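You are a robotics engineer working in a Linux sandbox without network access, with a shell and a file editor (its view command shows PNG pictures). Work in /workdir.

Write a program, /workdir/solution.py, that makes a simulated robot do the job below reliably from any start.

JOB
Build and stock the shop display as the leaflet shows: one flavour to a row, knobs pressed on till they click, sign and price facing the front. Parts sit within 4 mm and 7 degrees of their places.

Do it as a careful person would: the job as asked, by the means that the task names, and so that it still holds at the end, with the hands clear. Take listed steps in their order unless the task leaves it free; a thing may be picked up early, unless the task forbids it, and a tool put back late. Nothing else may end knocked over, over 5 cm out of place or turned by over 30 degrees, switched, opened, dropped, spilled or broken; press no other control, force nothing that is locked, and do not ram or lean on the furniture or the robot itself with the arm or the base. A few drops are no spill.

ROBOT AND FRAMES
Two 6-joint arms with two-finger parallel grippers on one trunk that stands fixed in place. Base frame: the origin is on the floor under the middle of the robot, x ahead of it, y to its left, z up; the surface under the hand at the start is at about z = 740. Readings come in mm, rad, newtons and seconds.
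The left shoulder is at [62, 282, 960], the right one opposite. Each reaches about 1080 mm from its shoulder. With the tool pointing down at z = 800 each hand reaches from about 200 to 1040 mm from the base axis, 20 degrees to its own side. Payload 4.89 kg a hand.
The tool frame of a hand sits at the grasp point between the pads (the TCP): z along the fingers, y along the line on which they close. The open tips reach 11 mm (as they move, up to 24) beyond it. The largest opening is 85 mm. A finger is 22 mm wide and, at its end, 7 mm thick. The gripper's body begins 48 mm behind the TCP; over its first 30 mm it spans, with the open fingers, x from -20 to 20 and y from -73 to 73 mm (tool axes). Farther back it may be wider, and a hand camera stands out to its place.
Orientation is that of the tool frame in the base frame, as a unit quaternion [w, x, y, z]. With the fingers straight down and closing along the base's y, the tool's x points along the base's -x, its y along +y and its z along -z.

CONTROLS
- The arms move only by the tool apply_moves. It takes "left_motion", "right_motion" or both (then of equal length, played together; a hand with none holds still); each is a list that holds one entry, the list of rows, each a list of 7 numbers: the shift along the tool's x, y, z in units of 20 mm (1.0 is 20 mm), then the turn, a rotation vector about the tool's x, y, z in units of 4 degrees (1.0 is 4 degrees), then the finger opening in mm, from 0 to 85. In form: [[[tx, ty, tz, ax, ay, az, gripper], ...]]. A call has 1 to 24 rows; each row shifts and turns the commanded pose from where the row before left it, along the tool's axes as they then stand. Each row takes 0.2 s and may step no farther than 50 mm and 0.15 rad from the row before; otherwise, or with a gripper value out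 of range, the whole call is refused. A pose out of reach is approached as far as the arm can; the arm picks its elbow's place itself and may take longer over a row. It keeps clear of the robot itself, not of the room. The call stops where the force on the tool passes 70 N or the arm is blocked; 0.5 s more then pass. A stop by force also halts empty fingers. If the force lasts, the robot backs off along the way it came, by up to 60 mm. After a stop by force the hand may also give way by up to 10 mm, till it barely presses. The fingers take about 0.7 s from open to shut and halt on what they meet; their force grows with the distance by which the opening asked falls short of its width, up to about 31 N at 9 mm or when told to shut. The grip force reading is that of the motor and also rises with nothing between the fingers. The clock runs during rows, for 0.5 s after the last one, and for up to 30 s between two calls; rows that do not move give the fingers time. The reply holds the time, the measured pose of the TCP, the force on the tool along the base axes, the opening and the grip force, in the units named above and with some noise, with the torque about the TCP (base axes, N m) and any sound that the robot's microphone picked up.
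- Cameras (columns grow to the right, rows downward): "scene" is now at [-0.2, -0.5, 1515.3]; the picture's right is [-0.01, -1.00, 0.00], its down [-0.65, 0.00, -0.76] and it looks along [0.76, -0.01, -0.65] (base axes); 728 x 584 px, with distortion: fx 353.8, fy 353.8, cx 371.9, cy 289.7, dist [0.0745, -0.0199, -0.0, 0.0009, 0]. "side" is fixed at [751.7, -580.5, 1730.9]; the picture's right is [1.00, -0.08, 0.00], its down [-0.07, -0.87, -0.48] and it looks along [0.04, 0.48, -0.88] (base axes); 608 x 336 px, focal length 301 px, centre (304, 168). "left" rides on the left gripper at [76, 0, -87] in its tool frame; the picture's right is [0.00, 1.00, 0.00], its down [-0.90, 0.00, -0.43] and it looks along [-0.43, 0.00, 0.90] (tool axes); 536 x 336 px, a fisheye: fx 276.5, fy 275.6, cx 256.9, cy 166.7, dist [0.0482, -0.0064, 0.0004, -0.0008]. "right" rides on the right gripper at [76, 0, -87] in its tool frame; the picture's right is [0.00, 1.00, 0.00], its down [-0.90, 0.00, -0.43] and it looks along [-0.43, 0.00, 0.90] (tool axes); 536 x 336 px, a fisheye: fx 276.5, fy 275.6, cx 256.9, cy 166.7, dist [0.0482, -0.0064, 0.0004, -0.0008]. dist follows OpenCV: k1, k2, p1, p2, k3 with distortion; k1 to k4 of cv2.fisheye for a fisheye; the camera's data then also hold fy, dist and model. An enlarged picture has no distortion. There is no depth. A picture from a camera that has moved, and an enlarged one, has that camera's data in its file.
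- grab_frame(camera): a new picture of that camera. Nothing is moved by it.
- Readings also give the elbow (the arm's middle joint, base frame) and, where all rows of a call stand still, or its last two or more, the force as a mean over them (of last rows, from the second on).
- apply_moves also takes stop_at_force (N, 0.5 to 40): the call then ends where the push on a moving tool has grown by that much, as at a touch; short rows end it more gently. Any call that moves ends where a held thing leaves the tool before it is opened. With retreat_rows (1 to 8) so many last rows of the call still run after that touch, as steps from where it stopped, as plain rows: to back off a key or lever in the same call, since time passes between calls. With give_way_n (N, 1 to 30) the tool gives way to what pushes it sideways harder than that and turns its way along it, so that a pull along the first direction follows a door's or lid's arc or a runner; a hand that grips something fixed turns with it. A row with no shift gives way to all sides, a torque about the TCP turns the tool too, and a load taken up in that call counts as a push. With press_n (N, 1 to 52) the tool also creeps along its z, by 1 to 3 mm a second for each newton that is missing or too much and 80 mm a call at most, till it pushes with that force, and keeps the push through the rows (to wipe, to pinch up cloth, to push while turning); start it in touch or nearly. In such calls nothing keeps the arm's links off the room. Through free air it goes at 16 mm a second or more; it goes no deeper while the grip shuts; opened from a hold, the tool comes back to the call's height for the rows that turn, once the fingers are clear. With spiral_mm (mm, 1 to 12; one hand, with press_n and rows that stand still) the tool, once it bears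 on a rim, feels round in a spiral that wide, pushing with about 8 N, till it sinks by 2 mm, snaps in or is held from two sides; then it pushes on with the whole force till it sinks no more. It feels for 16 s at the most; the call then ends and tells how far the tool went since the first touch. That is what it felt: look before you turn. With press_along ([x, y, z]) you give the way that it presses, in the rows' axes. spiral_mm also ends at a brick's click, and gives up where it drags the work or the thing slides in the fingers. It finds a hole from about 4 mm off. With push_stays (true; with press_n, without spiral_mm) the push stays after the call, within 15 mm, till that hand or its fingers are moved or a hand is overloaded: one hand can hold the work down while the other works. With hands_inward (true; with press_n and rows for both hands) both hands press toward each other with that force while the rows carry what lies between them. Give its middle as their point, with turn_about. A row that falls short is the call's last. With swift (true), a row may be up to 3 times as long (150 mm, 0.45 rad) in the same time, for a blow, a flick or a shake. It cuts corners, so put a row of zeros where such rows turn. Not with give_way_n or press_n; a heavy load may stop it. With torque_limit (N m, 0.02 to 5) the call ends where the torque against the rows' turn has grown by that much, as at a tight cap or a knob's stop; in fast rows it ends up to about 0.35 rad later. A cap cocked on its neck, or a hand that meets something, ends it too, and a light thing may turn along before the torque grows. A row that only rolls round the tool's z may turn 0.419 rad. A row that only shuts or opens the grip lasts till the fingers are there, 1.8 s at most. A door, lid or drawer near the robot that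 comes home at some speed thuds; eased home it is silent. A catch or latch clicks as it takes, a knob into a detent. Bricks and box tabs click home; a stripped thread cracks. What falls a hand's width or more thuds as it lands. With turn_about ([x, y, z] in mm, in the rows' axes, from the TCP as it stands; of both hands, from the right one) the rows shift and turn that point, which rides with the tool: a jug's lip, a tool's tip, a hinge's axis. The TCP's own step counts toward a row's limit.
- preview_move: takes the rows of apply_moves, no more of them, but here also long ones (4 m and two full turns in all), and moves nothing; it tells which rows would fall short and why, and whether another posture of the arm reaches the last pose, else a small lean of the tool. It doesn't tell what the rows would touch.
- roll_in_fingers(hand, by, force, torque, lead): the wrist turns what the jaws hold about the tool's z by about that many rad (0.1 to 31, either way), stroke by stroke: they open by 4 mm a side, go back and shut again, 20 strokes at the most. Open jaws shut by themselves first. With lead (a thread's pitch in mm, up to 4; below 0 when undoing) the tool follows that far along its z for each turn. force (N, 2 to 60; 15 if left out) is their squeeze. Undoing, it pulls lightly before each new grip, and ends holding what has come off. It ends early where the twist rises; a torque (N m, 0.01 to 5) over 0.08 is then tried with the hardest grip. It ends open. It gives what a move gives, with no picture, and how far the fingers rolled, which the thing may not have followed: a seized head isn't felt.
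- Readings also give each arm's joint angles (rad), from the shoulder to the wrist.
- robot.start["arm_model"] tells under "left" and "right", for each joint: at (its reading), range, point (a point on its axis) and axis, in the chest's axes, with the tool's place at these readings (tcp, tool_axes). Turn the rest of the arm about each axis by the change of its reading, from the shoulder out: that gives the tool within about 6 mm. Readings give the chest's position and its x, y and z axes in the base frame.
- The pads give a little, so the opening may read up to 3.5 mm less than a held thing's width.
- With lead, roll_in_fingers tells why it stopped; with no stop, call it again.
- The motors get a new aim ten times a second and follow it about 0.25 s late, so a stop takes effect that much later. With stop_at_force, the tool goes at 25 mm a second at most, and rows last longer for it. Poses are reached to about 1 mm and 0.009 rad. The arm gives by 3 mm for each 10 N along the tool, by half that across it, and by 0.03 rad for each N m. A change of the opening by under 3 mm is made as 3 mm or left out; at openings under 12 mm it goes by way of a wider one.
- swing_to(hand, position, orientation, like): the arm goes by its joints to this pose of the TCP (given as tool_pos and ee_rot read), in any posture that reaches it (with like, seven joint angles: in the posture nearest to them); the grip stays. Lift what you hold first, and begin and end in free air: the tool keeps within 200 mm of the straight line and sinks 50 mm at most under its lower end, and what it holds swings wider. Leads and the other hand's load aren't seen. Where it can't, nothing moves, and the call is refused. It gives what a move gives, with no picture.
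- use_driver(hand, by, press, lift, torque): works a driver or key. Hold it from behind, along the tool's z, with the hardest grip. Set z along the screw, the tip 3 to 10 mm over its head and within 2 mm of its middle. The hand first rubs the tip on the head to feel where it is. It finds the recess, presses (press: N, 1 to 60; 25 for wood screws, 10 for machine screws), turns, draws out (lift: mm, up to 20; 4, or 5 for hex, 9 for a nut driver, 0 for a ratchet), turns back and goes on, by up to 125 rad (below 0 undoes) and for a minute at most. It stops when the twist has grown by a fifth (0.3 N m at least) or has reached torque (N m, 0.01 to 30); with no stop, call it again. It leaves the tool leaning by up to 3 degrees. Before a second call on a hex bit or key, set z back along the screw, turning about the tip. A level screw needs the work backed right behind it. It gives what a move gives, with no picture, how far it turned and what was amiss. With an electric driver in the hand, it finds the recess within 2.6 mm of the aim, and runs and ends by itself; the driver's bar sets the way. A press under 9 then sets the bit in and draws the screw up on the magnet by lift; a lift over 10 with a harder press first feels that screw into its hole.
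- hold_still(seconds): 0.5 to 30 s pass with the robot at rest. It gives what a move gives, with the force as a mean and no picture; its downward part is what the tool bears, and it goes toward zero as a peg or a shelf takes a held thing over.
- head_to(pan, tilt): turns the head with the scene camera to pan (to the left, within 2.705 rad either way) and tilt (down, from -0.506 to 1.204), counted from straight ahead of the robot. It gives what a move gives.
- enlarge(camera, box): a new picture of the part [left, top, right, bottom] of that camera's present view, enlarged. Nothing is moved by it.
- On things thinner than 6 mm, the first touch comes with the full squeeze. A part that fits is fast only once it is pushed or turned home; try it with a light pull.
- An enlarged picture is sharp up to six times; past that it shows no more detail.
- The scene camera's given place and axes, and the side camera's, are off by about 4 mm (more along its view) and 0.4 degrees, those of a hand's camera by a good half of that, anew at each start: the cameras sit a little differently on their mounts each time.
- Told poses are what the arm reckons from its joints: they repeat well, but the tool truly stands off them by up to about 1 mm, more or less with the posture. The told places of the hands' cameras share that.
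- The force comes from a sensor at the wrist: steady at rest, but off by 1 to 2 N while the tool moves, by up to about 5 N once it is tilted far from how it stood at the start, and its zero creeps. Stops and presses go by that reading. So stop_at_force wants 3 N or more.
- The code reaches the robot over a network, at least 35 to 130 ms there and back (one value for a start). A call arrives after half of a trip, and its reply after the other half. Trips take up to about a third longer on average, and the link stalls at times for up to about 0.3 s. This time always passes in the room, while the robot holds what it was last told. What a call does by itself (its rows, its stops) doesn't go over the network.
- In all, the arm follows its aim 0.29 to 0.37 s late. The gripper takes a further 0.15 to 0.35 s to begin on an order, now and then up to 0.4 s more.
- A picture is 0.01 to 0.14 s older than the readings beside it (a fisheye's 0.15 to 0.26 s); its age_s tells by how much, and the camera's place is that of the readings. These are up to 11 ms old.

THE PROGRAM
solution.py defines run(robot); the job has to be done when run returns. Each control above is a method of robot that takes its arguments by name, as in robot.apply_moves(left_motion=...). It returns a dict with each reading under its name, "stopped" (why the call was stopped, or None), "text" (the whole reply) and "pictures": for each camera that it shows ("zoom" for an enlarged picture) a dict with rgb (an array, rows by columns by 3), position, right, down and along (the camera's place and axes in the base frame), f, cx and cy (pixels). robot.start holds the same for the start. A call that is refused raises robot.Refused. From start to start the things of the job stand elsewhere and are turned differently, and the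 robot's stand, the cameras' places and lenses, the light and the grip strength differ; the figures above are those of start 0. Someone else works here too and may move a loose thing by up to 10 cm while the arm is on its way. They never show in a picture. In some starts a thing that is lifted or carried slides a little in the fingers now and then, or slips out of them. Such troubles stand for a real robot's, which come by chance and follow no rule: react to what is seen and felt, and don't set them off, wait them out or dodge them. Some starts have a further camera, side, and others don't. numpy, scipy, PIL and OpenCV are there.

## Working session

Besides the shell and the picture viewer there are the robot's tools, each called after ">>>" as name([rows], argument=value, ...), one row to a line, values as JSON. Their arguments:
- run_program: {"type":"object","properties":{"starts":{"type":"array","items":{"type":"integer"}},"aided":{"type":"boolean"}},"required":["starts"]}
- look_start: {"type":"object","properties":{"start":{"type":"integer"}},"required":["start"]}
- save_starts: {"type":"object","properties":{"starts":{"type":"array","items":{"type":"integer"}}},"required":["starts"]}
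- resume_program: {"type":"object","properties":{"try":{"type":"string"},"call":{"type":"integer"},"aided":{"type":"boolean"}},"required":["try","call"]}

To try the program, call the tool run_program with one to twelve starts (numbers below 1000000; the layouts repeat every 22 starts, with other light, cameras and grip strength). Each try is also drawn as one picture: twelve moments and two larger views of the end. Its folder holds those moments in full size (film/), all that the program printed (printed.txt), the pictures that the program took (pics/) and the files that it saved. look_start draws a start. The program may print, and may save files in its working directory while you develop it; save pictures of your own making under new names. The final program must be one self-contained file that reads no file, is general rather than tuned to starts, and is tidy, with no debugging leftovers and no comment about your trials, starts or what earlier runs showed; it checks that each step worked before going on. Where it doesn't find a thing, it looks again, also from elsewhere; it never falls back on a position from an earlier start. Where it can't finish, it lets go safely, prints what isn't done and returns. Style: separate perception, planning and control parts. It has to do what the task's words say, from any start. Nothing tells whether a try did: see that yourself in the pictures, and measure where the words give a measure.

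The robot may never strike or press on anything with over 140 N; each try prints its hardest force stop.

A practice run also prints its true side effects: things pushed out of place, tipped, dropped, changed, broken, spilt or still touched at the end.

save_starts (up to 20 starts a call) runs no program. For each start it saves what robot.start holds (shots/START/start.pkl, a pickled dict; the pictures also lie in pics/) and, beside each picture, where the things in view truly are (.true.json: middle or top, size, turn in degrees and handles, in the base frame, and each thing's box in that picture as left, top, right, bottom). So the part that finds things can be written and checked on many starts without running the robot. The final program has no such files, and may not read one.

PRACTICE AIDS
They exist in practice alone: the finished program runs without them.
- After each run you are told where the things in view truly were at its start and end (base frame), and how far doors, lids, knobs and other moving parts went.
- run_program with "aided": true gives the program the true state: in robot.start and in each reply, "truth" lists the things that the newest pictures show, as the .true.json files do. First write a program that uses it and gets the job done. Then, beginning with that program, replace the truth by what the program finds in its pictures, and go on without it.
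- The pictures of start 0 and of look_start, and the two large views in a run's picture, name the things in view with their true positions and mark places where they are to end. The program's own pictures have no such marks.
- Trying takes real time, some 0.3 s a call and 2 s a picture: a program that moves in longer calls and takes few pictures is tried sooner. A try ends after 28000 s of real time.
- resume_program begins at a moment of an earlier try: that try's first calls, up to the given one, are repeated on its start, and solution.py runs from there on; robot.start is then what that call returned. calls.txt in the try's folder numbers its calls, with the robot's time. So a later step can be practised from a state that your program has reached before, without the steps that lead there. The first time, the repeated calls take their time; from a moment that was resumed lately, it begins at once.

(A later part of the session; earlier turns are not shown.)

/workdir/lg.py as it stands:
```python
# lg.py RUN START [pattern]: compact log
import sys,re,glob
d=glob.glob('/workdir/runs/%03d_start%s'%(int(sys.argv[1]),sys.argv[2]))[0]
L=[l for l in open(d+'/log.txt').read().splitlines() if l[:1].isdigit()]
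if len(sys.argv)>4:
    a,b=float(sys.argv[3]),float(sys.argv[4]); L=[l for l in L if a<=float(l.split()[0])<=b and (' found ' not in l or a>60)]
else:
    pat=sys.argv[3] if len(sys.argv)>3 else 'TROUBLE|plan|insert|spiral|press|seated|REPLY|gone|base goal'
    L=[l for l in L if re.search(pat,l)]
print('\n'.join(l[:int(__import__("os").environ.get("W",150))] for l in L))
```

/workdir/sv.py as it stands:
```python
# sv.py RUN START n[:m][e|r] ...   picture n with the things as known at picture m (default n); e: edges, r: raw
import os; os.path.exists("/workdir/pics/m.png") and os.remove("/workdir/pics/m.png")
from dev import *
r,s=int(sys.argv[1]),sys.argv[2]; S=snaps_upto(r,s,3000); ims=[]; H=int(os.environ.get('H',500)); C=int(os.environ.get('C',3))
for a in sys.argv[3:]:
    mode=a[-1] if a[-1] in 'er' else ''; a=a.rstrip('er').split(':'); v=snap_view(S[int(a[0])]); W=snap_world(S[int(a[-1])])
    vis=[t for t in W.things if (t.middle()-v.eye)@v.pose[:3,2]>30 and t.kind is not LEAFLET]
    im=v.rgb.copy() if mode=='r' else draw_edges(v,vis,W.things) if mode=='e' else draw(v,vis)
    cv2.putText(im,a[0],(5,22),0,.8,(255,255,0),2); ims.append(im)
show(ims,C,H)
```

```bash
cd /workdir && cat src/d_perception.py
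```

```text
# ======================================================================================
# Perception: colours
# ======================================================================================

# Logs of red over green, of blue over green and of brightness, each relative to the table.
PALETTE = {"table": (0.0, 0.0, -0.1), "white": (0.15, -0.15, 0.2), "print": (0.13, -0.45, 0.1),
           "wood": (0.31, -0.41, -0.05), "yellow": (0.35, -1.15, 0.0), "orange": (0.71, -0.85, -0.15),
           "red": (1.02, -0.23, -0.35), "brown": (0.48, -0.38, -0.7), "green": (0.11, -0.51, -0.88),
           "blue": (-0.15, 0.37, -0.55), "black": (0.16, -0.12, -0.9)}
SHADED = {"white": "table", "orange": "brown", "red": "brown", "brown": "black", "green": "black", "blue": "black"}
COLOUR_SPREAD = np.array([0.06, 0.1, 0.35], np.float32)


def colour_features(rgb):
    red, green, blue = np.moveaxis(cv2.GaussianBlur(rgb.astype(np.float32), (0, 0), 0.7) + 8, -1, 0)
    return np.log(np.stack([red / green, blue / green, red + green + blue], -1))


def table_tone(features, least_share=0.08):
    """The table's colour in a picture, or None where too little of it shows."""
    red, blue, brightness = np.moveaxis(features[::3, ::3], -1, 0)
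    bluish = (red < -0.07) & (blue > -0.03) & (blue < 0.3) & (brightness > 5.2)
    return np.median(features[::3, ::3][bluish], 0) if bluish.mean() > least_share else None


class View:
    """A picture without distortion, with the camera's pose and the solids in the way."""

    def __init__(self, camera, rgb, pose, focal, centre):
        self.camera, self.rgb, self.pose = camera, rgb, pose
        self.focal, self.centre = focal, np.asarray(centre, float)
        self.blockers = []
        self.features = colour_features(rgb)
        self.tone = table_tone(self.features)

    @property
    def eye(self):
        return self.pose[:3, 3]

    @cached_property
    def chances(self):
        """For each colour of the palette, how likely each pixel is to have it."""
        relative = (self.features - self.tone) / COLOUR_SPREAD
        fits = {}
        for name, colour in PALETTE.items():
            gap = relative - np.float32(colour) / COLOUR_SPREAD
            fits[name] = (1 + np.einsum("ijk,ijk->ij", gap, gap) / 4) ** -4
        total = sum(fits.values())
        return {name: fit / total for name, fit in fits.items()}

    @cached_property
    def smooth(self):
        return cv2.GaussianBlur(self.rgb.astype(np.float32), (0, 0), 0.8)

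    def chance(self, colours, leniency=0.0):
        """How likely each pixel is to have one of the colours or, leniently, their shaded look."""
        shades = {SHADED.get(colour, colour) for colour in colours} - set(colours) if leniency else ()
        return (sum(self.chances[colour] for colour in colours)
                + leniency * sum(self.chances[shade] for shade in shades))

    def project(self, points):
        local = (points - self.eye) @ self.pose[:3, :3]
        return local[..., :2] * self.focal / np.maximum(local[..., 2:], 1.0) + self.centre

    def rays(self, pixels):
        return np.c_[(pixels - self.centre) / self.focal, np.ones(len(pixels))] @ self.pose[:3, :3].T

    def on_level(self, pixels, height):
        rays = self.rays(pixels)
        return self.eye + rays * (height - self.eye[2]) / np.minimum(rays[:, 2:], -0.05)

    def shows(self, pixels, margin=0):
        height, width = self.rgb.shape[:2]
        return np.all((pixels >= margin) & (pixels < np.array([width, height]) - 1 - margin), -1)

    def hull(self, *point_sets):
        """Mask of the pixels inside the outline of any of the sets of points."""
        mask = np.zeros(self.rgb.shape[:2], np.uint8)
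        for points in point_sets:
            if ((points - self.eye) @ self.pose[:3, 2]).min() > 5:
                cv2.fillConvexPoly(mask, cv2.convexHull(np.round(self.project(points)).astype(np.int32)), 1)
        return mask > 0

    def outline(self, solids, grow=0.0):
        return self.hull(*[solid.grown(grow).corners() for solid in solids])

    def accounted_for(self, thing):
        """Mask of the pixels where a thing is expected and its colours show."""
        kind = thing.kind
        mask = self.outline(thing.solids(), 2.5)
        if mask.any() and not kind.contents:
            colours = {colour for solid in (kind.solids[0], *kind.labels) for colour in solid.colours}
            mask &= (self.chance(colours, 0.5) > 0.25) | self.outline(thing.solids()[1:] * (kind is not LEAFLET), 1.5)
        return mask


def stitch(views):
    """One view from several enlargements of the same camera's present view."""
    focal = min(view.focal for view in views)
    spans = [(np.array([[0, 0], view.rgb.shape[1::-1]]) - view.centre) * focal / view.focal for view in views]
    low, high = np.min(spans, (0, 1)), np.max(spans, (0, 1))
    size = tuple(int(side) for side in high - low)
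    canvas = np.zeros(size[::-1] + (3,), np.uint8)
    for view in views:
        scale = focal / view.focal
        warp = np.c_[np.eye(2) * scale, -low - view.centre * scale]
        cv2.warpAffine(view.rgb, warp, size, canvas, cv2.INTER_LINEAR, cv2.BORDER_TRANSPARENT)
    return View(views[0].camera, canvas, views[0].pose, focal, -low)


def find_table(view):
    """Corners of the table top, from the largest patch of its colour."""
    mask = (view.chances["table"] > 0.6) & ~view.outline(view.blockers, 15)
    mask = cv2.morphologyEx(mask.astype(np.uint8), cv2.MORPH_OPEN, np.ones((5, 5), np.uint8))
    contour = max(cv2.findContours(mask, cv2.RETR_EXTERNAL, cv2.CHAIN_APPROX_NONE)[0], key=cv2.contourArea)
    points = view.on_level(contour[:, 0], TABLE)[:, :2]
    return cv2.boxPoints(cv2.minAreaRect(points.astype(np.float32))).astype(float)


def inside_by(polygon, points):
    """How far each point lies inside a convex polygon."""
    sides = unit(np.roll(polygon, -1, 0) - polygon)
    normals = np.c_[-sides[:, 1], sides[:, 0]]
    normals *= np.sign(dot(normals, polygon.mean(0) - polygon))[:, None]
    return (points[..., :2] @ normals.T - dot(normals, polygon)).min(-1)


# ======================================================================================
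# Perception: finding parts by their colours
# ======================================================================================

def surface_samples(solid, count, random):
    """Points spread over a solid's faces, a little in from their edges, and their normals."""
    half = solid.half
    inner = np.maximum(half - 1.5 - max(solid.fillets) / 2, 0.5 * half)
    areas = np.array([half[1] * half[2], half[0] * half[2], half[0] * half[1]])
    axes = random.choice(3, count, p=areas / areas.sum())
    normals = np.eye(3)[axes] * random.choice((-1, 1), (count, 1))
    points = random.uniform(-1, 1, (count, 3))
    if solid.round:
        outward = unit(random.normal(size=(count, 3)) * (1, 1, 0))
        points[:, :2] = outward[:, :2] * np.sqrt(random.uniform(size=(count, 1)))
        normals = np.where(axes[:, None] < 2, outward, normals)
        points[axes < 2, :2] = 0
    else:
        points *= 1 - np.abs(normals)
    points = np.where(np.abs(normals) == 1, 0, points) * inner + normals * half
    return transform(solid.pose, points), normals @ solid.pose[:3, :3].T


def palettes_of(kind):
    return sorted({solid.colours for solid in (*kind.solids, *kind.labels, *kind.contents) if solid.colours})


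@lru_cache(maxsize=None)
def pattern_of(kind, upright):
    """Points on a kind's surface with their normals, and the palette to expect at each."""
    random = np.random.default_rng(0)
    coloured = [solid for solid in (*kind.solids, *(() if upright else kind.contents)) if solid.colours]
    shares = np.array([np.sqrt(solid.half @ np.roll(solid.half, 1)) for solid in coloured])
    palettes, rows = palettes_of(kind), []
    for solid, share in zip(coloured, shares / shares.sum()):
        points, normals = surface_samples(solid, int(500 * share), random)
        layers = np.full(len(points), palettes.index(solid.colours))
        for label in kind.labels:
            layers[label.distance(points) < 0.05] = palettes.index(label.colours)
        neighbours = coloured if solid in kind.contents else kind.solids
        exposed = [other.distance(points) > 0.5 for other in neighbours if other is not solid]
        sunk = points - normals * (1 - np.abs(normals[:, 2:])) * min(2.0, 0.25 * solid.half.min())
        rows.append(np.c_[sunk, normals, layers][np.all(exposed + [layers >= 0], 0)])
    rows = random.permutation(np.vstack(rows))
    return rows[:, :3], rows[:, 3:6], rows[:, 6].astype(int)


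@dataclass
class Match:
    """A pose, how well the colours bear it out (-1 to 1), and the share of the thing in view."""
    pose: np.ndarray
    score: float
    share: float

    @property
    def good(self):
        return self.share > 0.4 and self.score > max(0.25, 0.42 * self.share)


class Matcher:
    """Rates poses of one kind by the colours in a view, but for covered pixels and places behind screens."""

    def __init__(self, view, kind, covered, screens=()):
        self.view, self.kind, self.screens = view, kind, screens
        unknown = covered | (view.rgb.max(-1) == 0)
        votes = [np.where(unknown, 0, 2 * view.chance(colours, 0.35) - 1) for colours in palettes_of(kind)]
        self.votes = np.pad(np.array(votes, np.float32), ((0, 0), (1, 1), (1, 1)))
        self.main_colour = (view.chance(kind.solids[0].colours) > 0.6) & ~unknown

    def rate(self, poses, count=None):
        """For each pose: votes for it less those against, votes cast, and votes possible."""
        points, normals, layers = (part[:count] for part in pattern_of(self.kind, poses[0, 2, 2] > 0.8))
        points, normals = transform(poses, points), normals @ np.swapaxes(poses[:, :3, :3], 1, 2)
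        weights = np.maximum(dot(normals, unit(self.view.eye - points)) - 0.1, 0)
        limits = np.array(self.votes.shape[:0:-1]) - 1
        pixels = np.clip(self.view.project(points) + 1.5, 0, limits).astype(int)
        votes = self.votes[layers, pixels[..., 1], pixels[..., 0]]
        return dot(weights, votes), dot(weights, votes != 0), weights.sum(1) + 1e-6

    def promising(self, points, radius):
        """Whether enough of the kind's main colour shows around each point."""
        sums = cv2.integral(self.main_colour.astype(np.uint8))
        scale = self.view.focal / length(points - self.view.eye)
        pixels, limits = self.view.project(points), self.main_colour.shape[::-1]
        (left, top), (right, bottom) = (np.clip(pixels + side * radius * scale[:, None], 0, limits).astype(int).T
                                        for side in (-1, 1))
        found = sums[bottom, right] + sums[top, left] - sums[top, right] - sums[bottom, left]
        return found / scale ** 2 > 0.5 * np.prod(np.sort(self.kind.solids[0].half)[::2])

    def best_of(self, spots, rest, keep):
        """The best few rows of x, y and yaw, sifted with more and more of the pattern."""
        for count in (16, 60, None):
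            scores = np.concatenate([self.rate(resting(part, rest), count)[0]
                                     for part in np.array_split(spots, len(spots) // 20000 + 1)])
            order = np.argsort(-scores)[:max(len(spots) // 12, 150) if count else keep]
            spots = spots[order]
        return spots

    def polish(self, spot, rest, step, yaw_step):
        for scale in (1, 1, 0.5, 0.5, 0.25, 0.25):
            offsets = lattice((-step, 0, step), (-step, 0, step), np.unique((-yaw_step, 0, yaw_step)))
            spots = spot + offsets * scale
            scores = self.rate(resting(spots, rest))[0]
            spot = spots[scores > scores.max() - 0.3].mean(0)
        return spot

    def search(self, region, rest=np.eye(4)):
        """The best match with its middle inside a convex region."""
        size = np.ptp(transform(rest, self.kind.corners), axis=0)
        period = self.kind.period if rest[2, 2] ** 2 > 0.9 else 2 * np.pi
        step = np.clip(np.sqrt(size[0] * size[1]) / 9, 4, 16)
        yaw_step = min(1.6 * step / size[:2].max(), 0.3) if period else 0
        xs, ys = (np.arange(low, high, step) for low, high in zip(region.min(0), region.max(0)))
        places = lattice(xs, ys)
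        middles = np.c_[places, np.full(len(places), TABLE + transform(rest, self.kind.middle)[2])]
        worthwhile = self.promising(middles, 0.6 * size.max()) | bool(self.kind.contents and rest[2, 2] < -0.5)
        places = places[(inside_by(region, places) > 0) & worthwhile & ~hidden(self.screens, self.view.eye, middles, 8.0)]
        if not len(places):
            return Match(None, -1.0, 0.0)
        yaws = np.arange(0, period, yaw_step) if period else np.zeros(1)
        spots = np.c_[np.repeat(places, len(yaws), 0), np.tile(yaws, len(places))]
        spots = self.best_of(spots, rest, 5)
        if period > np.pi:
            spots = np.vstack([spots, spots + (0, 0, np.pi)])
        poses = resting(np.array([self.polish(spot, rest, step / 2, yaw_step / 2) for spot in spots]), rest)
        return self.judge(poses[np.argmax(self.rate(poses)[0])])

    def near(self, pose):
        """The best match within a few mm of a pose."""
        spot = np.r_[pose[:2, 3], 0.0]
        rest = shift(-spot[0], -spot[1], -TABLE) @ pose
        spot = self.polish(spot, rest, 3.0, 4 / self.kind.size.max() if self.kind.period else 0.0)
        return self.judge(resting(spot[None], rest)[0])

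    def judge(self, pose):
        net, cast, possible = np.ravel(self.rate(pose[None]))
        return Match(pose, net / possible, cast / possible)


def mark_shows(views, kind, pose):
    """Up to 1 where the views show a kind's dark mark where a pose has it, down to -1 where they don't."""
    total = 0.0
    for view in views if kind.mark else ():
        dark, plain = (transform(pose, points) for points in kind.mark[:2])
        facing = dot(pose[:3, :3] @ kind.mark[2], unit(view.eye - dark.mean(0)))
        darker, plainer = (sample(view.smooth, view.project(points)[None])[..., 1].mean() + 4 for points in (dark, plain))
        total += np.clip(4 * facing - 1, 0, 1) * np.clip(10 * np.log(plainer / darker) - 1, -1, 1)
    return total / len(views)


def appearance(matchers, pose):
    """How well the colours in several views bear out a pose, from -1 to 1; one half where nothing of it shows."""
    matches = [matcher.judge(pose) for matcher in matchers]
    return (sum(match.score for match in matches) + 0.1) / (sum(match.share for match in matches) + 0.2)


def tumble(matchers, pose):
    """The pose near a given one, at any height and tilt, that the colours in several views bear out best."""
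    random, middle = np.random.default_rng(0), matchers[0].kind.middle
    doubt = np.r_[np.full(3, 7.0), np.full(3, min(0.3, 22 / matchers[0].kind.size.max()))]
    for scale in (1, 0.8, 0.6, 0.4, 0.25):
        steps = random.normal(size=(300, 6)) * doubt * scale
        frame = make_pose(transform(pose, middle))
        poses = frame @ small_motion(np.vstack([np.zeros(6), steps])) @ inverse(frame) @ pose
        rates = np.array([matcher.rate(poses, 150) for matcher in matchers])
        best = np.argsort(-(rates[:, 0] / rates[:, 2]).sum(0)[1:])[:15]
        pose = frame @ small_motion(steps[best].mean(0)) @ inverse(frame) @ pose
    return pose


# ======================================================================================
# Perception: exact poses from edges
# ======================================================================================

SWELL_DOUBT = 0.6  # pixels by which blur may make all outlines look larger or smaller


def edge_rows(solid, step):
    """Points along a solid's edges, each edge being a tube as thick as its fillet.

    A row holds the point on the tube's axis, the tangent, the normals of the two faces
    that meet there, the tube's radius and the widths of the two faces.
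    """
    half, rows = solid.half, []

    def add(points, tangents, first, second, radius, widths=(1e3, 1e3)):
        rows.append(np.column_stack((*np.broadcast_arrays(points, tangents, first, second),
                                     np.tile((radius, *widths), (len(points), 1)))))

    if solid.round:
        outward = ring(max(12, int(2 * np.pi * half[0] / step)))
        for end, fillet in zip((-EZ, EZ), solid.fillets):
            add(outward * (half[0] - fillet) + end * (half[2] - fillet), np.cross(EZ, outward),
                outward, end, fillet)
        axis = spread(half[2] - max(solid.fillets) - 1, step)[:, None] * EZ
        for tangent in (EZ, -EZ):
            add(axis, tangent, 0.0, 0.0, half[0])
    else:
        fillet = solid.fillets[0]
        for axis in range(3):
            tangent, across, up = np.roll(np.eye(3), -axis, 0)
            along = spread(half[axis] - 1.5, step)[:, None] * tangent
            for first, second in itertools.product((across, -across), (up, -up)):
                add(along + (first + second) * (half - fillet), tangent, first, second, fillet,
                    (2 * half @ up, 2 * half @ across))
    rows = np.vstack(rows)
    rows[:, 3:12] = (rows[:, 3:12].reshape(-1, 3) @ solid.pose[:3, :3].T).reshape(-1, 9)
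    rows[:, :3] = transform(solid.pose, rows[:, :3])
    return rows


@lru_cache(maxsize=None)
def edges_of(kind):
    """Edge rows of a kind: for each solid, and for the rim of each hollow."""
    step = np.clip(kind.size.max() / 40, 0.8, 4)
    flush = tuple(label.colours[0] for label in kind.labels if label.half[0] == kind.solids[0].half[0])
    groups = [(edge_rows(solid, step), solid.colours + flush * (solid is kind.solids[0]), False)
              for solid in kind.solids]
    for hollow in kind.hollows:
        rows = edge_rows(hollow, step)
        on_top = np.maximum(rows[:, 8], rows[:, 11]) > 0.9
        groups.append((rows[on_top], hollow.colours, True))
    return groups


def visible_edges(rows, rim, eye):
    """Edge points seen from the eye, their normals across the line of sight, and which are outlines."""
    points, tangents, first, second = rows[:, :12].reshape(-1, 4, 3).transpose(1, 0, 2)
    toward = unit(eye - points)
    normals = unit(np.cross(tangents, toward))
    mantle = length(first) < 0.5
    facing = np.stack([dot(first, toward), dot(second, toward)])
    if rim:
        sides = np.where(first[:, 2:] > 0.9, second, first)
        return points, -normals * np.sign(dot(normals, sides))[:, None], toward[:, 2] > 0.2, np.zeros_like(mantle)
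    crease = facing.min(0) > 0.1
    outline = mantle | (facing.prod(0) < 0)
    lit = np.where((facing[0] > facing[1])[:, None], first, second)
    normals *= np.where(mantle | (dot(normals, np.where(crease[:, None], lit, first + second)) > 0), 1, -1)[:, None]
    sine = np.where(mantle, rows[:, 12] / length(np.cross(eye - points, tangents)), 0)[:, None]
    normals = normals * np.sqrt(1 - np.minimum(sine, 1) ** 2) + np.cross(normals, tangents) * sine
    bulge = np.where(crease[:, None], unit(first + second), normals)
    end_on = (np.abs(dot(tangents, toward)) > 0.985) | (sine[:, 0] > 0.8)
    apparent = facing * rows[:, 13:].T
    sliver = np.any((apparent > 0.7) & (apparent < 3.5), 0)  # its two edges could be mistaken for each other
    usable = (outline | (crease & (rows[:, 12] < 1.2))) & ~end_on & ~sliver
    return points + bulge * rows[:, 12:13], normals, usable, outline


def sample(image, pixels):
    return cv2.remap(image, pixels.astype(np.float32), None, cv2.INTER_LINEAR, borderMode=cv2.BORDER_REPLICATE)


def seek_edges(view, points, normals, outline, colours, rim, reach):
    """How far along its normal each edge point is seen, in mm, the size of a pixel, and a weight."""
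    pixels = view.project(points)
    across = view.project(points + 0.1 * normals) - pixels
    sideways = view.project(points + 0.1 * np.cross(normals, unit(points - view.eye))) - pixels
    direction = unit(sideways)[:, ::-1] * (1, -1)
    direction *= np.sign(dot(direction, across))[:, None]
    pixel_size = 0.1 / dot(direction, across)
    step = np.maximum(reach / pixel_size, 2.5) / 16
    steps = np.arange(-17, 18)
    line = pixels[:, None] + (step[:, None] * steps)[..., None] * direction[:, None]
    nudge = (np.maximum(step, 0.8)[:, None] * direction)[:, None]
    change = sample(view.smooth, line + nudge) - sample(view.smooth, line - nudge)
    contrast = np.maximum(-change.sum(-1) / 1.7, 0) if rim else length(change)
    merit = np.sqrt(contrast) * (1 - 0.6 * (steps / 17) ** 2)
    if colours:
        chance, aside = view.chance(colours, 0.6), (2.5 * direction)[:, None]
        within, beyond = sample(chance, line - aside), sample(chance, line + aside)
        merit *= (0.1 + within) * np.where(outline[:, None], 1 - 0.6 * beyond, 0.3 + 0.7 * beyond)
    peaks = (contrast[:, 1:-1] >= contrast[:, :-2]) & (contrast[:, 1:-1] > contrast[:, 2:])
    merit = merit[:, 1:-1] * peaks
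    best, index = merit.argmax(1) + 1, np.arange(len(points))
    before, peak, after = (contrast[index, best + k] for k in (-1, 0, 1))
    between = np.clip(0.5 * (after - before) / np.maximum(2 * peak - before - after, 1e-6), -0.5, 0.5)
    weight = np.clip(merit.max(1) / 2.5 - 0.3, 0, 1)
    return (steps[best] + between) * step * pixel_size, pixel_size, weight


def measure_edges(view, thing, others, reach):
    """Rows of point, normal, offset, pixel size and weight for a thing's edges that are in view."""
    eye, found = transform(inverse(thing.pose), view.eye), []
    for part, (rows, _, rim) in enumerate(edges_of(thing.kind)):
        points, normals, usable, outline = visible_edges(rows, rim, eye)
        siblings = [solid for k, solid in enumerate(thing.kind.solids) if solid.colours and k != part]
        siblings += thing.kind.contents * (part == 0 and not thing.upright)
        usable &= ~hidden(siblings, eye, points + 1.5 * unit(eye - points), -0.3)
        points, normals = transform(thing.pose, points), normals @ thing.pose[:3, :3].T
        usable &= view.shows(view.project(points), 5)
        found.append(np.c_[points, normals, outline, np.full(len(points), part)][usable])
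    found = np.vstack(found)
    probes = found[:, :3] + 1.5 * unit(view.eye - found[:, :3])
    found = found[~(hidden(others, view.eye, probes, 0.3) | hidden(view.blockers, view.eye, probes, 1.0))]
    result = [np.zeros((0, 10))]
    for part, (_, colours, rim) in enumerate(edges_of(thing.kind)):
        rows = found[found[:, 7] == part]
        if len(rows):
            seen = seek_edges(view, rows[:, :3], rows[:, 3:6], rows[:, 6] > 0, colours, rim, reach)
            result.append(np.column_stack((rows[:, :6],) + seen + (rows[:, 7],)))
    return np.vstack(result)


def sensitivity(frame, points, normals):
    """How far each point moves along its normal with a small motion of a frame."""
    points, normals = transform(inverse(frame), points), normals @ frame[:3, :3]
    return np.c_[normals, np.cross(points, normals)]


@dataclass(eq=False)
class Unknown:
    """Things that move as one, and how far they may be off along and about a frame's axes."""
    things: list
    frame: np.ndarray
    doubt: tuple
    agreement: float = 0.0
    count: int = 0

    @property
    def borne_out(self):
        return self.count >= 20 and self.agreement > 0.45

    def move(self, step):
        motion = self.frame @ small_motion(step) @ inverse(self.frame)
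        for thing in self.things:
            thing.pose = motion @ thing.pose
        self.frame = motion @ self.frame


def fit_edges(views, unknowns, things, reach=5.0, cameras=None):
    """Moves the unknowns till their edges lie on those in the views.

    The things are all that may stand in the way.  cameras gives, by name, the doubt in
    the mounting of each camera that is to be fitted as well.
    """
    cameras = cameras or {}
    doubts = np.r_[np.ravel([unknown.doubt for unknown in unknowns] + list(cameras.values())), SWELL_DOUBT]
    columns = {key: slice(6 * k, 6 * k + 6) for k, key in enumerate(list(unknowns) + list(cameras))}
    total = np.zeros(len(doubts))
    for reach in np.maximum(reach * np.array([1, 0.8, 0.55, 0.35, 0.22, 0.15, 0.15]), 0.7):
        blocks = []
        for unknown in unknowns:
            agreeing = []
            for view in views:
                rows = np.vstack([measure_edges(view, thing, opaque_solids(things, thing), reach)
                                  for thing in unknown.things])
                offsets, pixel_sizes, weights = rows[:, 6:9].T
                slopes = np.zeros((len(rows), len(doubts)))
                slopes[:, columns[unknown]] = sensitivity(unknown.frame, rows[:, :3], rows[:, 3:6])
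                if view.camera in cameras:
                    slopes[:, columns[view.camera]] = -sensitivity(view.pose, rows[:, :3], rows[:, 3:6])
                slopes[:, -1] = pixel_sizes
                noise = np.hypot(0.4 * pixel_sizes, 0.12)
                trust = weights / noise ** 2 * min(1.0, 40 / max(weights.sum(), 1))
                blocks.append(np.c_[slopes, offsets, trust, np.maximum(1.5 * noise, 0.2 * reach)])
                agreeing.append((np.abs(offsets) < 3 * noise) & (weights > 0.2))
            agreeing = np.concatenate(agreeing)
            unknown.count, unknown.agreement = len(agreeing), agreeing.sum() / max(len(agreeing), 1)
        step = robust_step(np.vstack(blocks), doubts, total)
        total[:-1] += step[:-1]
        for unknown in unknowns:
            unknown.move(step[columns[unknown]])
        for view in views:
            if view.camera in cameras:
                view.pose = view.pose @ small_motion(step[columns[view.camera]])


def opaque_solids(things, but):
    return [solid for thing in things if thing is not but for solid in thing.solids() if solid.colours]


def robust_step(rows, doubts, so_far):
    """Least squares step for rows of slopes, offset, trust and scale, with outliers played down."""
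    slopes, (offsets, trust, scales) = rows[:, :-3], rows[:, -3:].T
    step = np.zeros(len(doubts))
    for widening in (4, 2, 1, 1):
        weights = trust / (1 + ((offsets - slopes @ step) / (widening * scales)) ** 2)
        step = np.linalg.solve(slopes.T @ (slopes * weights[:, None]) + np.diag(doubts ** -2.0),
                               slopes.T @ (weights * offsets) - so_far / doubts ** 2)
    return step
```

```bash
cd /workdir && cat src/f_control.py src/z_debug.py && python3 lg.py 024 225 780 860
```

```text
# ======================================================================================
# Control: the arms
# ======================================================================================

class Trouble(Exception):
    """A step did not go as it should."""


def pose_reading(reply, name):
    rotation = Rotation.from_quat(np.roll(reply[name + "_ee_rot"], -1))
    return make_pose(reply[name + "_tool_pos"], rotation.as_matrix())


class Arm(Kinematics):
    """Drives one arm and keeps its commanded pose, its readings and what it holds."""

    def __init__(self, robot, name):
        super().__init__(name, robot.start)
        self.robot = robot
        self.load = self.hold = self.firm_hold = self.load_width = None
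        self.heard_click = False
        self.read(robot.start)
        self.command, self.opening = self.pose, FULL_OPENING

    def read(self, reply):
        self.pose = pose_reading(reply, self.name)
        self.gap = reply[self.name + "_finger_gap"]
        self.force = np.array(reply[self.name + "_wrist_force"])
        self.heard_click |= any(sound in str(reply.get("heard")) for sound in ("snap", "click"))
        if self.load:
            self.load.pose = self.pose @ self.hold

    def solids(self):
        return self.outline(self.pose, min(self.gap, FULL_OPENING))

    def play(self, poses, rest=0, **options):
        """Commands the poses, a row each, and then some rows at rest; returns the last reply."""
        poses = list(poses)
        poses += (poses[-1:] or [self.command]) * rest
        for first in range(0, len(poses), 24):
            batch = poses[first:first + 24]
            steps = inverse(np.array([self.command] + batch[:-1])) @ np.array(batch)
            rows = np.c_[steps[:, :3, 3] / 20, rotvec_of(steps) / (4 * DEG), np.full(len(batch), self.opening)]
            reply = self.robot.apply_moves(**{self.name + "_motion": [rows.tolist()]}, **options)
            self.read(reply)
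            self.command = self.pose if reply["stopped"] or "press_n" in options else batch[-1]
            trace(self, reply, options)  #D
            if self.load and (abs(self.gap - self.load_width) > 4 or "left the tool" in str(reply["stopped"])):
                raise Trouble(f"the {self.load.kind.name} slipped in the fingers")
            if reply["stopped"]:
                break
        error = inverse(self.command) @ self.pose
        if rest > 1 and length(self.force) < 6 and (length(error[:3, 3]) > 3 or length(rotvec_of(error)) > 0.02):
            note("adrift", error[:3, 3], rotvec_of(error) / DEG)  #D
            self.command = self.pose  # at rest in free air the hand is where the robot's own aim is
        return reply

    def travel(self, waypoints):
        """Goes through free air along the waypoints, easing in and out."""
        fine = np.vstack([self.coordinates(self.command), along_path(waypoints, 3.0, 0.009)])
        picks, speed = [0], 0
        while picks[-1] < len(fine) - 1:
            left = len(fine) - 1 - picks[-1]
            speed = min(speed + 4, 13, int(np.sqrt(6 * left)) + 1, left)
            picks.append(picks[-1] + speed)
        reply = self.play(tool_poses(fine[picks[1:]]), rest=2)
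        if reply["stopped"]:
            raise Trouble(f"the {self.name} arm stopped: {reply['stopped']}")

    def glide(self, motion, step, rest=0, **options):
        """Moves the commanded pose by a small motion, given in the base frame, in rows of a given length."""
        start, end = self.command, motion @ self.command
        rotvec, way = rotvec_of(motion), (end - start)[:3, 3]
        count = int(max(length(way) / step, length(rotvec) / 0.04)) + 1
        poses = [shift(*way * part) @ turn(rotvec * part, start[:3, 3]) @ start
                 for part in np.arange(1, count + 1) / count]
        return self.play(poses, rest, **options)

    def settle(self, goal, marks=((0, 0, 15),), tolerance=0.4, tries=5):
        """Brings marks that ride with the tool to where they are at the goal, going by the readings."""
        marks, wanted = np.array(marks, float), transform(goal, marks)
        for attempt in range(tries):
            error = length(transform(self.pose, marks) - wanted).max()
            if error < tolerance * (1 + 0.25 * attempt):
                break
            motion = goal @ inverse(self.pose)
            if attempt:
                middle = transform(self.pose, marks).mean(0)
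                rotvec = rotvec_of(motion) * 0.7 * (len(marks) > 1)
                motion = shift(*0.7 * (wanted.mean(0) - middle)) @ turn(rotvec, middle)
            reply = self.glide(motion, 10.0, rest=1)
            if reply["stopped"]:
                raise Trouble(f"the {self.name} arm stopped: {reply['stopped']}")
        note("settle", attempt, (transform(self.pose, marks) - wanted).ravel())  #D

    def rise(self, height, step=12.0):
        level = self.command[2, 3] + height
        for _ in range(2):
            if abs(level - self.command[2, 3]) > 3:
                self.glide(shift(z=level - self.command[2, 3]), step, rest=2)

    def feel_down(self, depth, force, step=2.5):
        """Goes straight down, but no farther than to a touch; tells whether it touched."""
        return bool(self.glide(shift(z=-depth), step, rest=2, stop_at_force=force)["stopped"])

    def press_down(self, force, **options):
        return self.play([], rest=8, press_n=force, press_along=(-self.pose[2, :3]).tolist(), **options)

    def set_fingers(self, opening):
        opening, before = float(np.clip(opening, 0, FULL_OPENING)), self.opening
        self.opening = opening
        if opening != before:
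            self.play([], rest=3)

    def take(self, thing, hold):
        self.load, self.hold, self.firm_hold, self.load_width = thing, hold, hold, self.gap
        thing.pose = self.pose @ hold

    def let_go(self, opening):
        self.load = None
        self.set_fingers(opening)


# development only
import pickle as _pickle
_D = dict(job=None, clock=0.0, n=0, file=None)
def _fmt(a):
    try: return _fmt0(a)
    except Exception: return str(a)
def _guarded(run):
    def wrapped(robot):
        try: run(robot)
        except Exception:
            import traceback; text = traceback.format_exc(); note("CRASH", text)
            raise SystemExit("CRASH " + " | ".join(text.splitlines()[-4:])[:300])
    return wrapped
def _fmt0(a):
    if isinstance(a, (float, np.floating)): return "%.2f" % a
    if isinstance(a, (np.ndarray, tuple)): return "[" + " ".join("%.1f" % v if abs(v) > 0.3 or isinstance(a, np.ndarray) else "%.3f" % v for v in np.ravel(a)) + "]"
    return str(a)
def note(*a):
    with open("log.txt", "a") as f: f.write("%.0f " % _D["clock"] + " ".join(_fmt(x) for x in a) + "\n")
def delta(frame, a, b):
    d = inverse(frame) @ b @ inverse(a) @ frame
    return np.r_[d[:3, 3], rotvec_of(d) / DEG]
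import time as _time
_T0 = _time.time()
def trace(arm, reply, options):
    if reply["clock"] > 2600 or _time.time() - _T0 > 2400: raise SystemExit("watchdog")
    _D["clock"] = reply["clock"]; _D["n"] += 1
    extra = {k: v for k, v in reply.items() if not k.startswith(("left", "right", "chest", "head", "stopped")) and k not in ("text", "clock", "pictures", "stopped", "truth")}
    with open("moves.txt", "a") as f:
        f.write("#%d %.1f %s %s %s gap %.1f F %s T %s %s %s %s\n" % (_D["n"], reply["clock"], arm.name[0], _fmt(arm.pose[:3, 3]), _fmt(arm.pose[:3, 3] - arm.command[:3, 3]), arm.gap, _fmt(arm.force), reply[arm.name + "_wrist_torque"], options or "", (reply["stopped"] or "")[:75], extra or ""))
    if extra or (reply["stopped"] and "stop_at_force" not in options): note("REPLY", reply["stopped"], extra)
def start_notes(job): _D["job"] = job
def snapshot(view):
    _D["n"] += 1; w = _D["job"].world
    note("pic", _D["n"], view.camera)
    with open("snaps.pkl", "ab") as f:
        _pickle.dump(dict(n=_D["n"], camera=view.camera, jpg=cv2.imencode(".jpg", view.rgb[..., ::-1], [1, 95])[1], pose=view.pose, f=view.focal, c=view.centre, tone=view.tone,
                          arms=[(a.name, a.pose, a.gap) for a in _D["job"].arms], table=w.table, held=w.things.index(w.held) if w.held in w.things else None,
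                          fitted=[w.things.index(p.thing) if p.thing else None for p in w.places], things=[(t.kind.name, t.pose) for t in w.things]), f)
class Faulty:
    """Practice only: lets go of a carried part in mid-air, as a slip would."""
    def __init__(self, robot, chances):
        self.robot, self.chances, self.force = robot, dict(chances), False
        self.rng = np.random.default_rng(int(abs(sum(robot.start["left_tool_pos"]) * 1000)) + int(robot.start["pictures"]["scene"]["rgb"].sum() % 100000))
    def __getattr__(self, name): return getattr(self.robot, name)
    def apply_moves(self, **kw):
        job = _D["job"]; key = next(k for k in kw if k.endswith("_motion")); rows = kw[key][0]
        arm = next(a for a in job.arms if key.startswith(a.name))
        moving = sum(any(abs(v) > 1e-6 for v in r[:6]) for r in rows)
        if arm.load and len(kw) == 1 and moving >= 6 and rows[0][6] == 0:
            name = arm.load.kind.name; chance = self.chances.get(name, self.chances.get(name.split()[-1], 0))
            if self.force or self.rng.random() < chance:
                for k in (name, name.split()[-1]):
                    if k in self.chances: self.chances[k] *= 0.5
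                k = max(moving - 4, 2) if self.force else int(self.rng.integers(2, moving))
                rows = [r[:6] + [0.0 if i < k else min(arm.load_width + 14, 85)] for i, r in enumerate(rows[:k + 3])]
                self.robot.apply_moves(**{key: [rows]})
                reply = dict(self.robot.apply_moves(**{key: [[[0.0] * 7] * 3]}))
                reply["stopped"] = "injected: the held thing left the tool"
                note("INJECTED", name, reply[arm.name + "_tool_pos"])
                return reply
        return self.robot.apply_moves(**kw)
run = _guarded(run)
788 settle 4 [-0.4 0.4 0.1]
788 pic 410 left
788 display [-0.3 -0.8 0.0] 0.83 618
788   seat shelf 0.83 109 [0.0 -0.1 0.1 -0.0 0.2 -0.1]
788   fit red tub 1.00 199 [-0.1 0.7 -0.3 0.0 -0.7 -0.0]
792 settle 3 [-0.2 -0.0 -0.7]
795 insert middle red tub True -0.25 [0.3 0.0 1.2]
799 pic 417 left
799 display [0.1 0.2 0.0] 0.89 1253
799   fit red tub 1.00 144 [-0.3 0.0 -0.0 0.0 -0.0 0.0]
799 seated middle red tub 0.23 0.09 [0.2 0.1 -0.0]
799 plan left red tub True red tub right 2.19 [25.2 0.1 8.0]
815 adrift [1.4 2.0 -2.9] [0.1 -0.0 -0.1]
815 pic 422 right
816 settle 0 [0.1 -0.5 0.8]
820 pic 425 right
821 settle 1 [-0.3 0.3 -0.3]
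824 gripped red tub 51.50 [0.1 -0.6 -0.3]
828 REPLY stopped in row 7 (right hand): the held thing left the tool; the commanded pose is now the measured one {'heard': 'thud'}
828 TROUBLE the red tub slipped in the fingers 
830 REPLY None {'heard': 'thud'}
838 pic 434 scene
838 pic 435 scene
838 pic 436 scene
838 pic 437 scene
848 pic 440 right
853 pic 442 right
853   lies red tub [766.6 -36.7 816.2] 1.00 0.12 267 0.39 0.00
853   lies red tub [762.4 -33.1 816.4] 0.96 0.25 344 0.34 0.00
853   lies red tub [765.4 -36.9 820.2] 1.00 0.08 266 0.26 0.00
853   lies red tub [756.3 -27.6 812.5] 0.78 0.29 434 0.40 0.00
853   lies red tub [762.7 -39.2 824.2] 1.00 0.27 355 0.37 0.00
853   lies red tub [758.2 -33.0 813.5] 0.92 0.23 336 0.33 0.00
853 identified None [763.3 -39.9 816.2]
858 pic 444 right
```

```bash
cd /workdir && awk '$2>795 && $2<840' runs/024_start225/moves.txt | cut -c1-260; python3 lg.py 024 225 860 1000 | grep -v "lies" | head -40; ls runs/024_start225 runs/024_start225/film
```

```text
#415 796.4 l [757.4 -108.6 842.3] [0.0 0.0 0.0] gap 58.1 F [0.7 0.1 0.2] T [0.0, 0.13, -0.01]   
#416 798.9 l [757.3 -109.1 907.4] [-0.1 -0.5 0.1] gap 58.1 F [0.6 -0.1 -0.9] T [0.02, 0.09, -0.02]   
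#418 805.9 l [480.4 593.6 1050.1] [-1.6 -0.8 0.1] gap 58.1 F [0.9 -0.5 -0.5] T [0.1, 0.14, -0.02]   
#419 807.2 l [479.1 598.5 1050.0] [-0.9 -1.5 0.0] gap 58.1 F [0.8 -0.8 -0.5] T [0.14, 0.12, -0.02]   
#420 812.8 r [650.1 248.5 1017.9] [-3.3 0.9 2.8] gap 64.0 F [0.0 -0.4 0.1] T [0.07, -0.03, 0.04]   
#421 814.9 r [661.4 260.0 860.8] [-2.6 0.4 2.7] gap 64.0 F [-0.4 0.0 0.7] T [0.0, -0.06, 0.03]   
#423 816.3 r [663.2 256.6 858.9] [0.1 -0.4 0.8] gap 64.0 F [-0.1 0.0 0.9] T [-0.02, 0.01, 0.02]   
#424 820.0 r [663.3 256.9 795.1] [0.2 -0.1 -0.0] gap 64.0 F [-0.1 -0.1 0.7] T [0.01, -0.02, 0.02] {'stop_at_force': 7.0}  
#426 821.4 r [663.0 257.7 792.8] [-0.0 0.0 -0.4] gap 64.0 F [0.2 0.0 0.9] T [0.0, 0.04, 0.04]   
#427 823.7 r [663.1 257.8 793.2] [0.1 0.1 0.0] gap 51.5 F [0.0 -0.2 1.0] T [0.01, 0.02, 0.02]   
#428 826.0 r [662.8 257.5 858.9] [-0.2 -0.2 0.7] gap 51.5 F [0.0 -0.6 -0.8] T [0.08, 0.0, 0.02]   
#429 828.0 r [588.4 174.0 933.4] [0.0 0.0 0.0] gap 30.4 F [0.3 0.5 1.0] T [-0.07, 0.05, 0.03]  stopped in row 7 (right hand): the held thing left the tool; the commanded  {'heard': 'thud'}
#430 829.9 r [588.4 174.0 933.4] [0.0 0.0 0.0] gap 0.0 F [-0.1 0.1 0.7] T [-0.03, -0.02, 0.04]   {'heard': 'thud'}
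#431 831.6 r [588.3 174.0 958.0] [-0.1 0.0 -0.4] gap 0.0 F [-0.6 0.1 0.7] T [-0.01, -0.07, 0.0]   
#432 837.1 r [479.6 -597.6 1049.4] [-0.8 -0.6 -0.6] gap 0.0 F [-0.2 1.1 0.6] T [-0.13, -0.02, 0.0]   
#433 838.5 r [479.7 -600.0 1049.2] [-0.3 0.0 -0.8] gap 0.0 F [0.6 0.7 0.3] T [-0.07, 0.09, 0.01]   
862 pic 446 right
862 pic 447 scene
867 pic 449 right
874 pic 452 right
874 identified None [1147.7 -206.1 754.0]
886 adrift [0.9 -3.7 -1.1] [-0.1 -0.3 0.2]
888 pic 457 left
898 pic 460 right
902 pic 462 right
910 pic 465 left
920 pic 468 right
920 not seen brown tub [819.5 65.0] 0.00 0.00
923 pic 470 right
923 not seen brown tub [973.1 117.6] 0.00 0.00
934 pic 473 left
944 pic 476 right
944 pic 477 scene
947 pic 479 right
952 pic 481 right
952 identified None [785.8 -137.8 838.0]
952 pic 482 scene
958 pic 484 right
964 pic 486 right
964 identified None [645.1 -109.8 770.0]
972 pic 489 right
972 pic 490 scene
977 pic 492 right
984 pic 495 right
984 identified None [1048.5 -229.6 766.0]
995 pic 498 left
995 not seen header sign [1037.8 -456.8] 0.00 0.00
995 not seen price block [941.1 -388.7] 0.00 0.00
995 pic 499 scene
1000 pic 501 left
runs/024_start225:
calls.txt
film
film.png
log.txt
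moves.txt
pics
printed.txt
snaps.pkl
solution.py

runs/024_start225/film:
00_0s.png
01_49s.png
02_93s.png
03_139s.png
04_202s.png
05_291s.png
06_413s.png
07_580s.png
08_799s.png
09_944s.png
10_1107s.png
11_1282s.png
```

```bash
cd /workdir && python3 sv.py 024 225 422 425 434:437 >/dev/null 2>&1; echo done
```

```text
done
```

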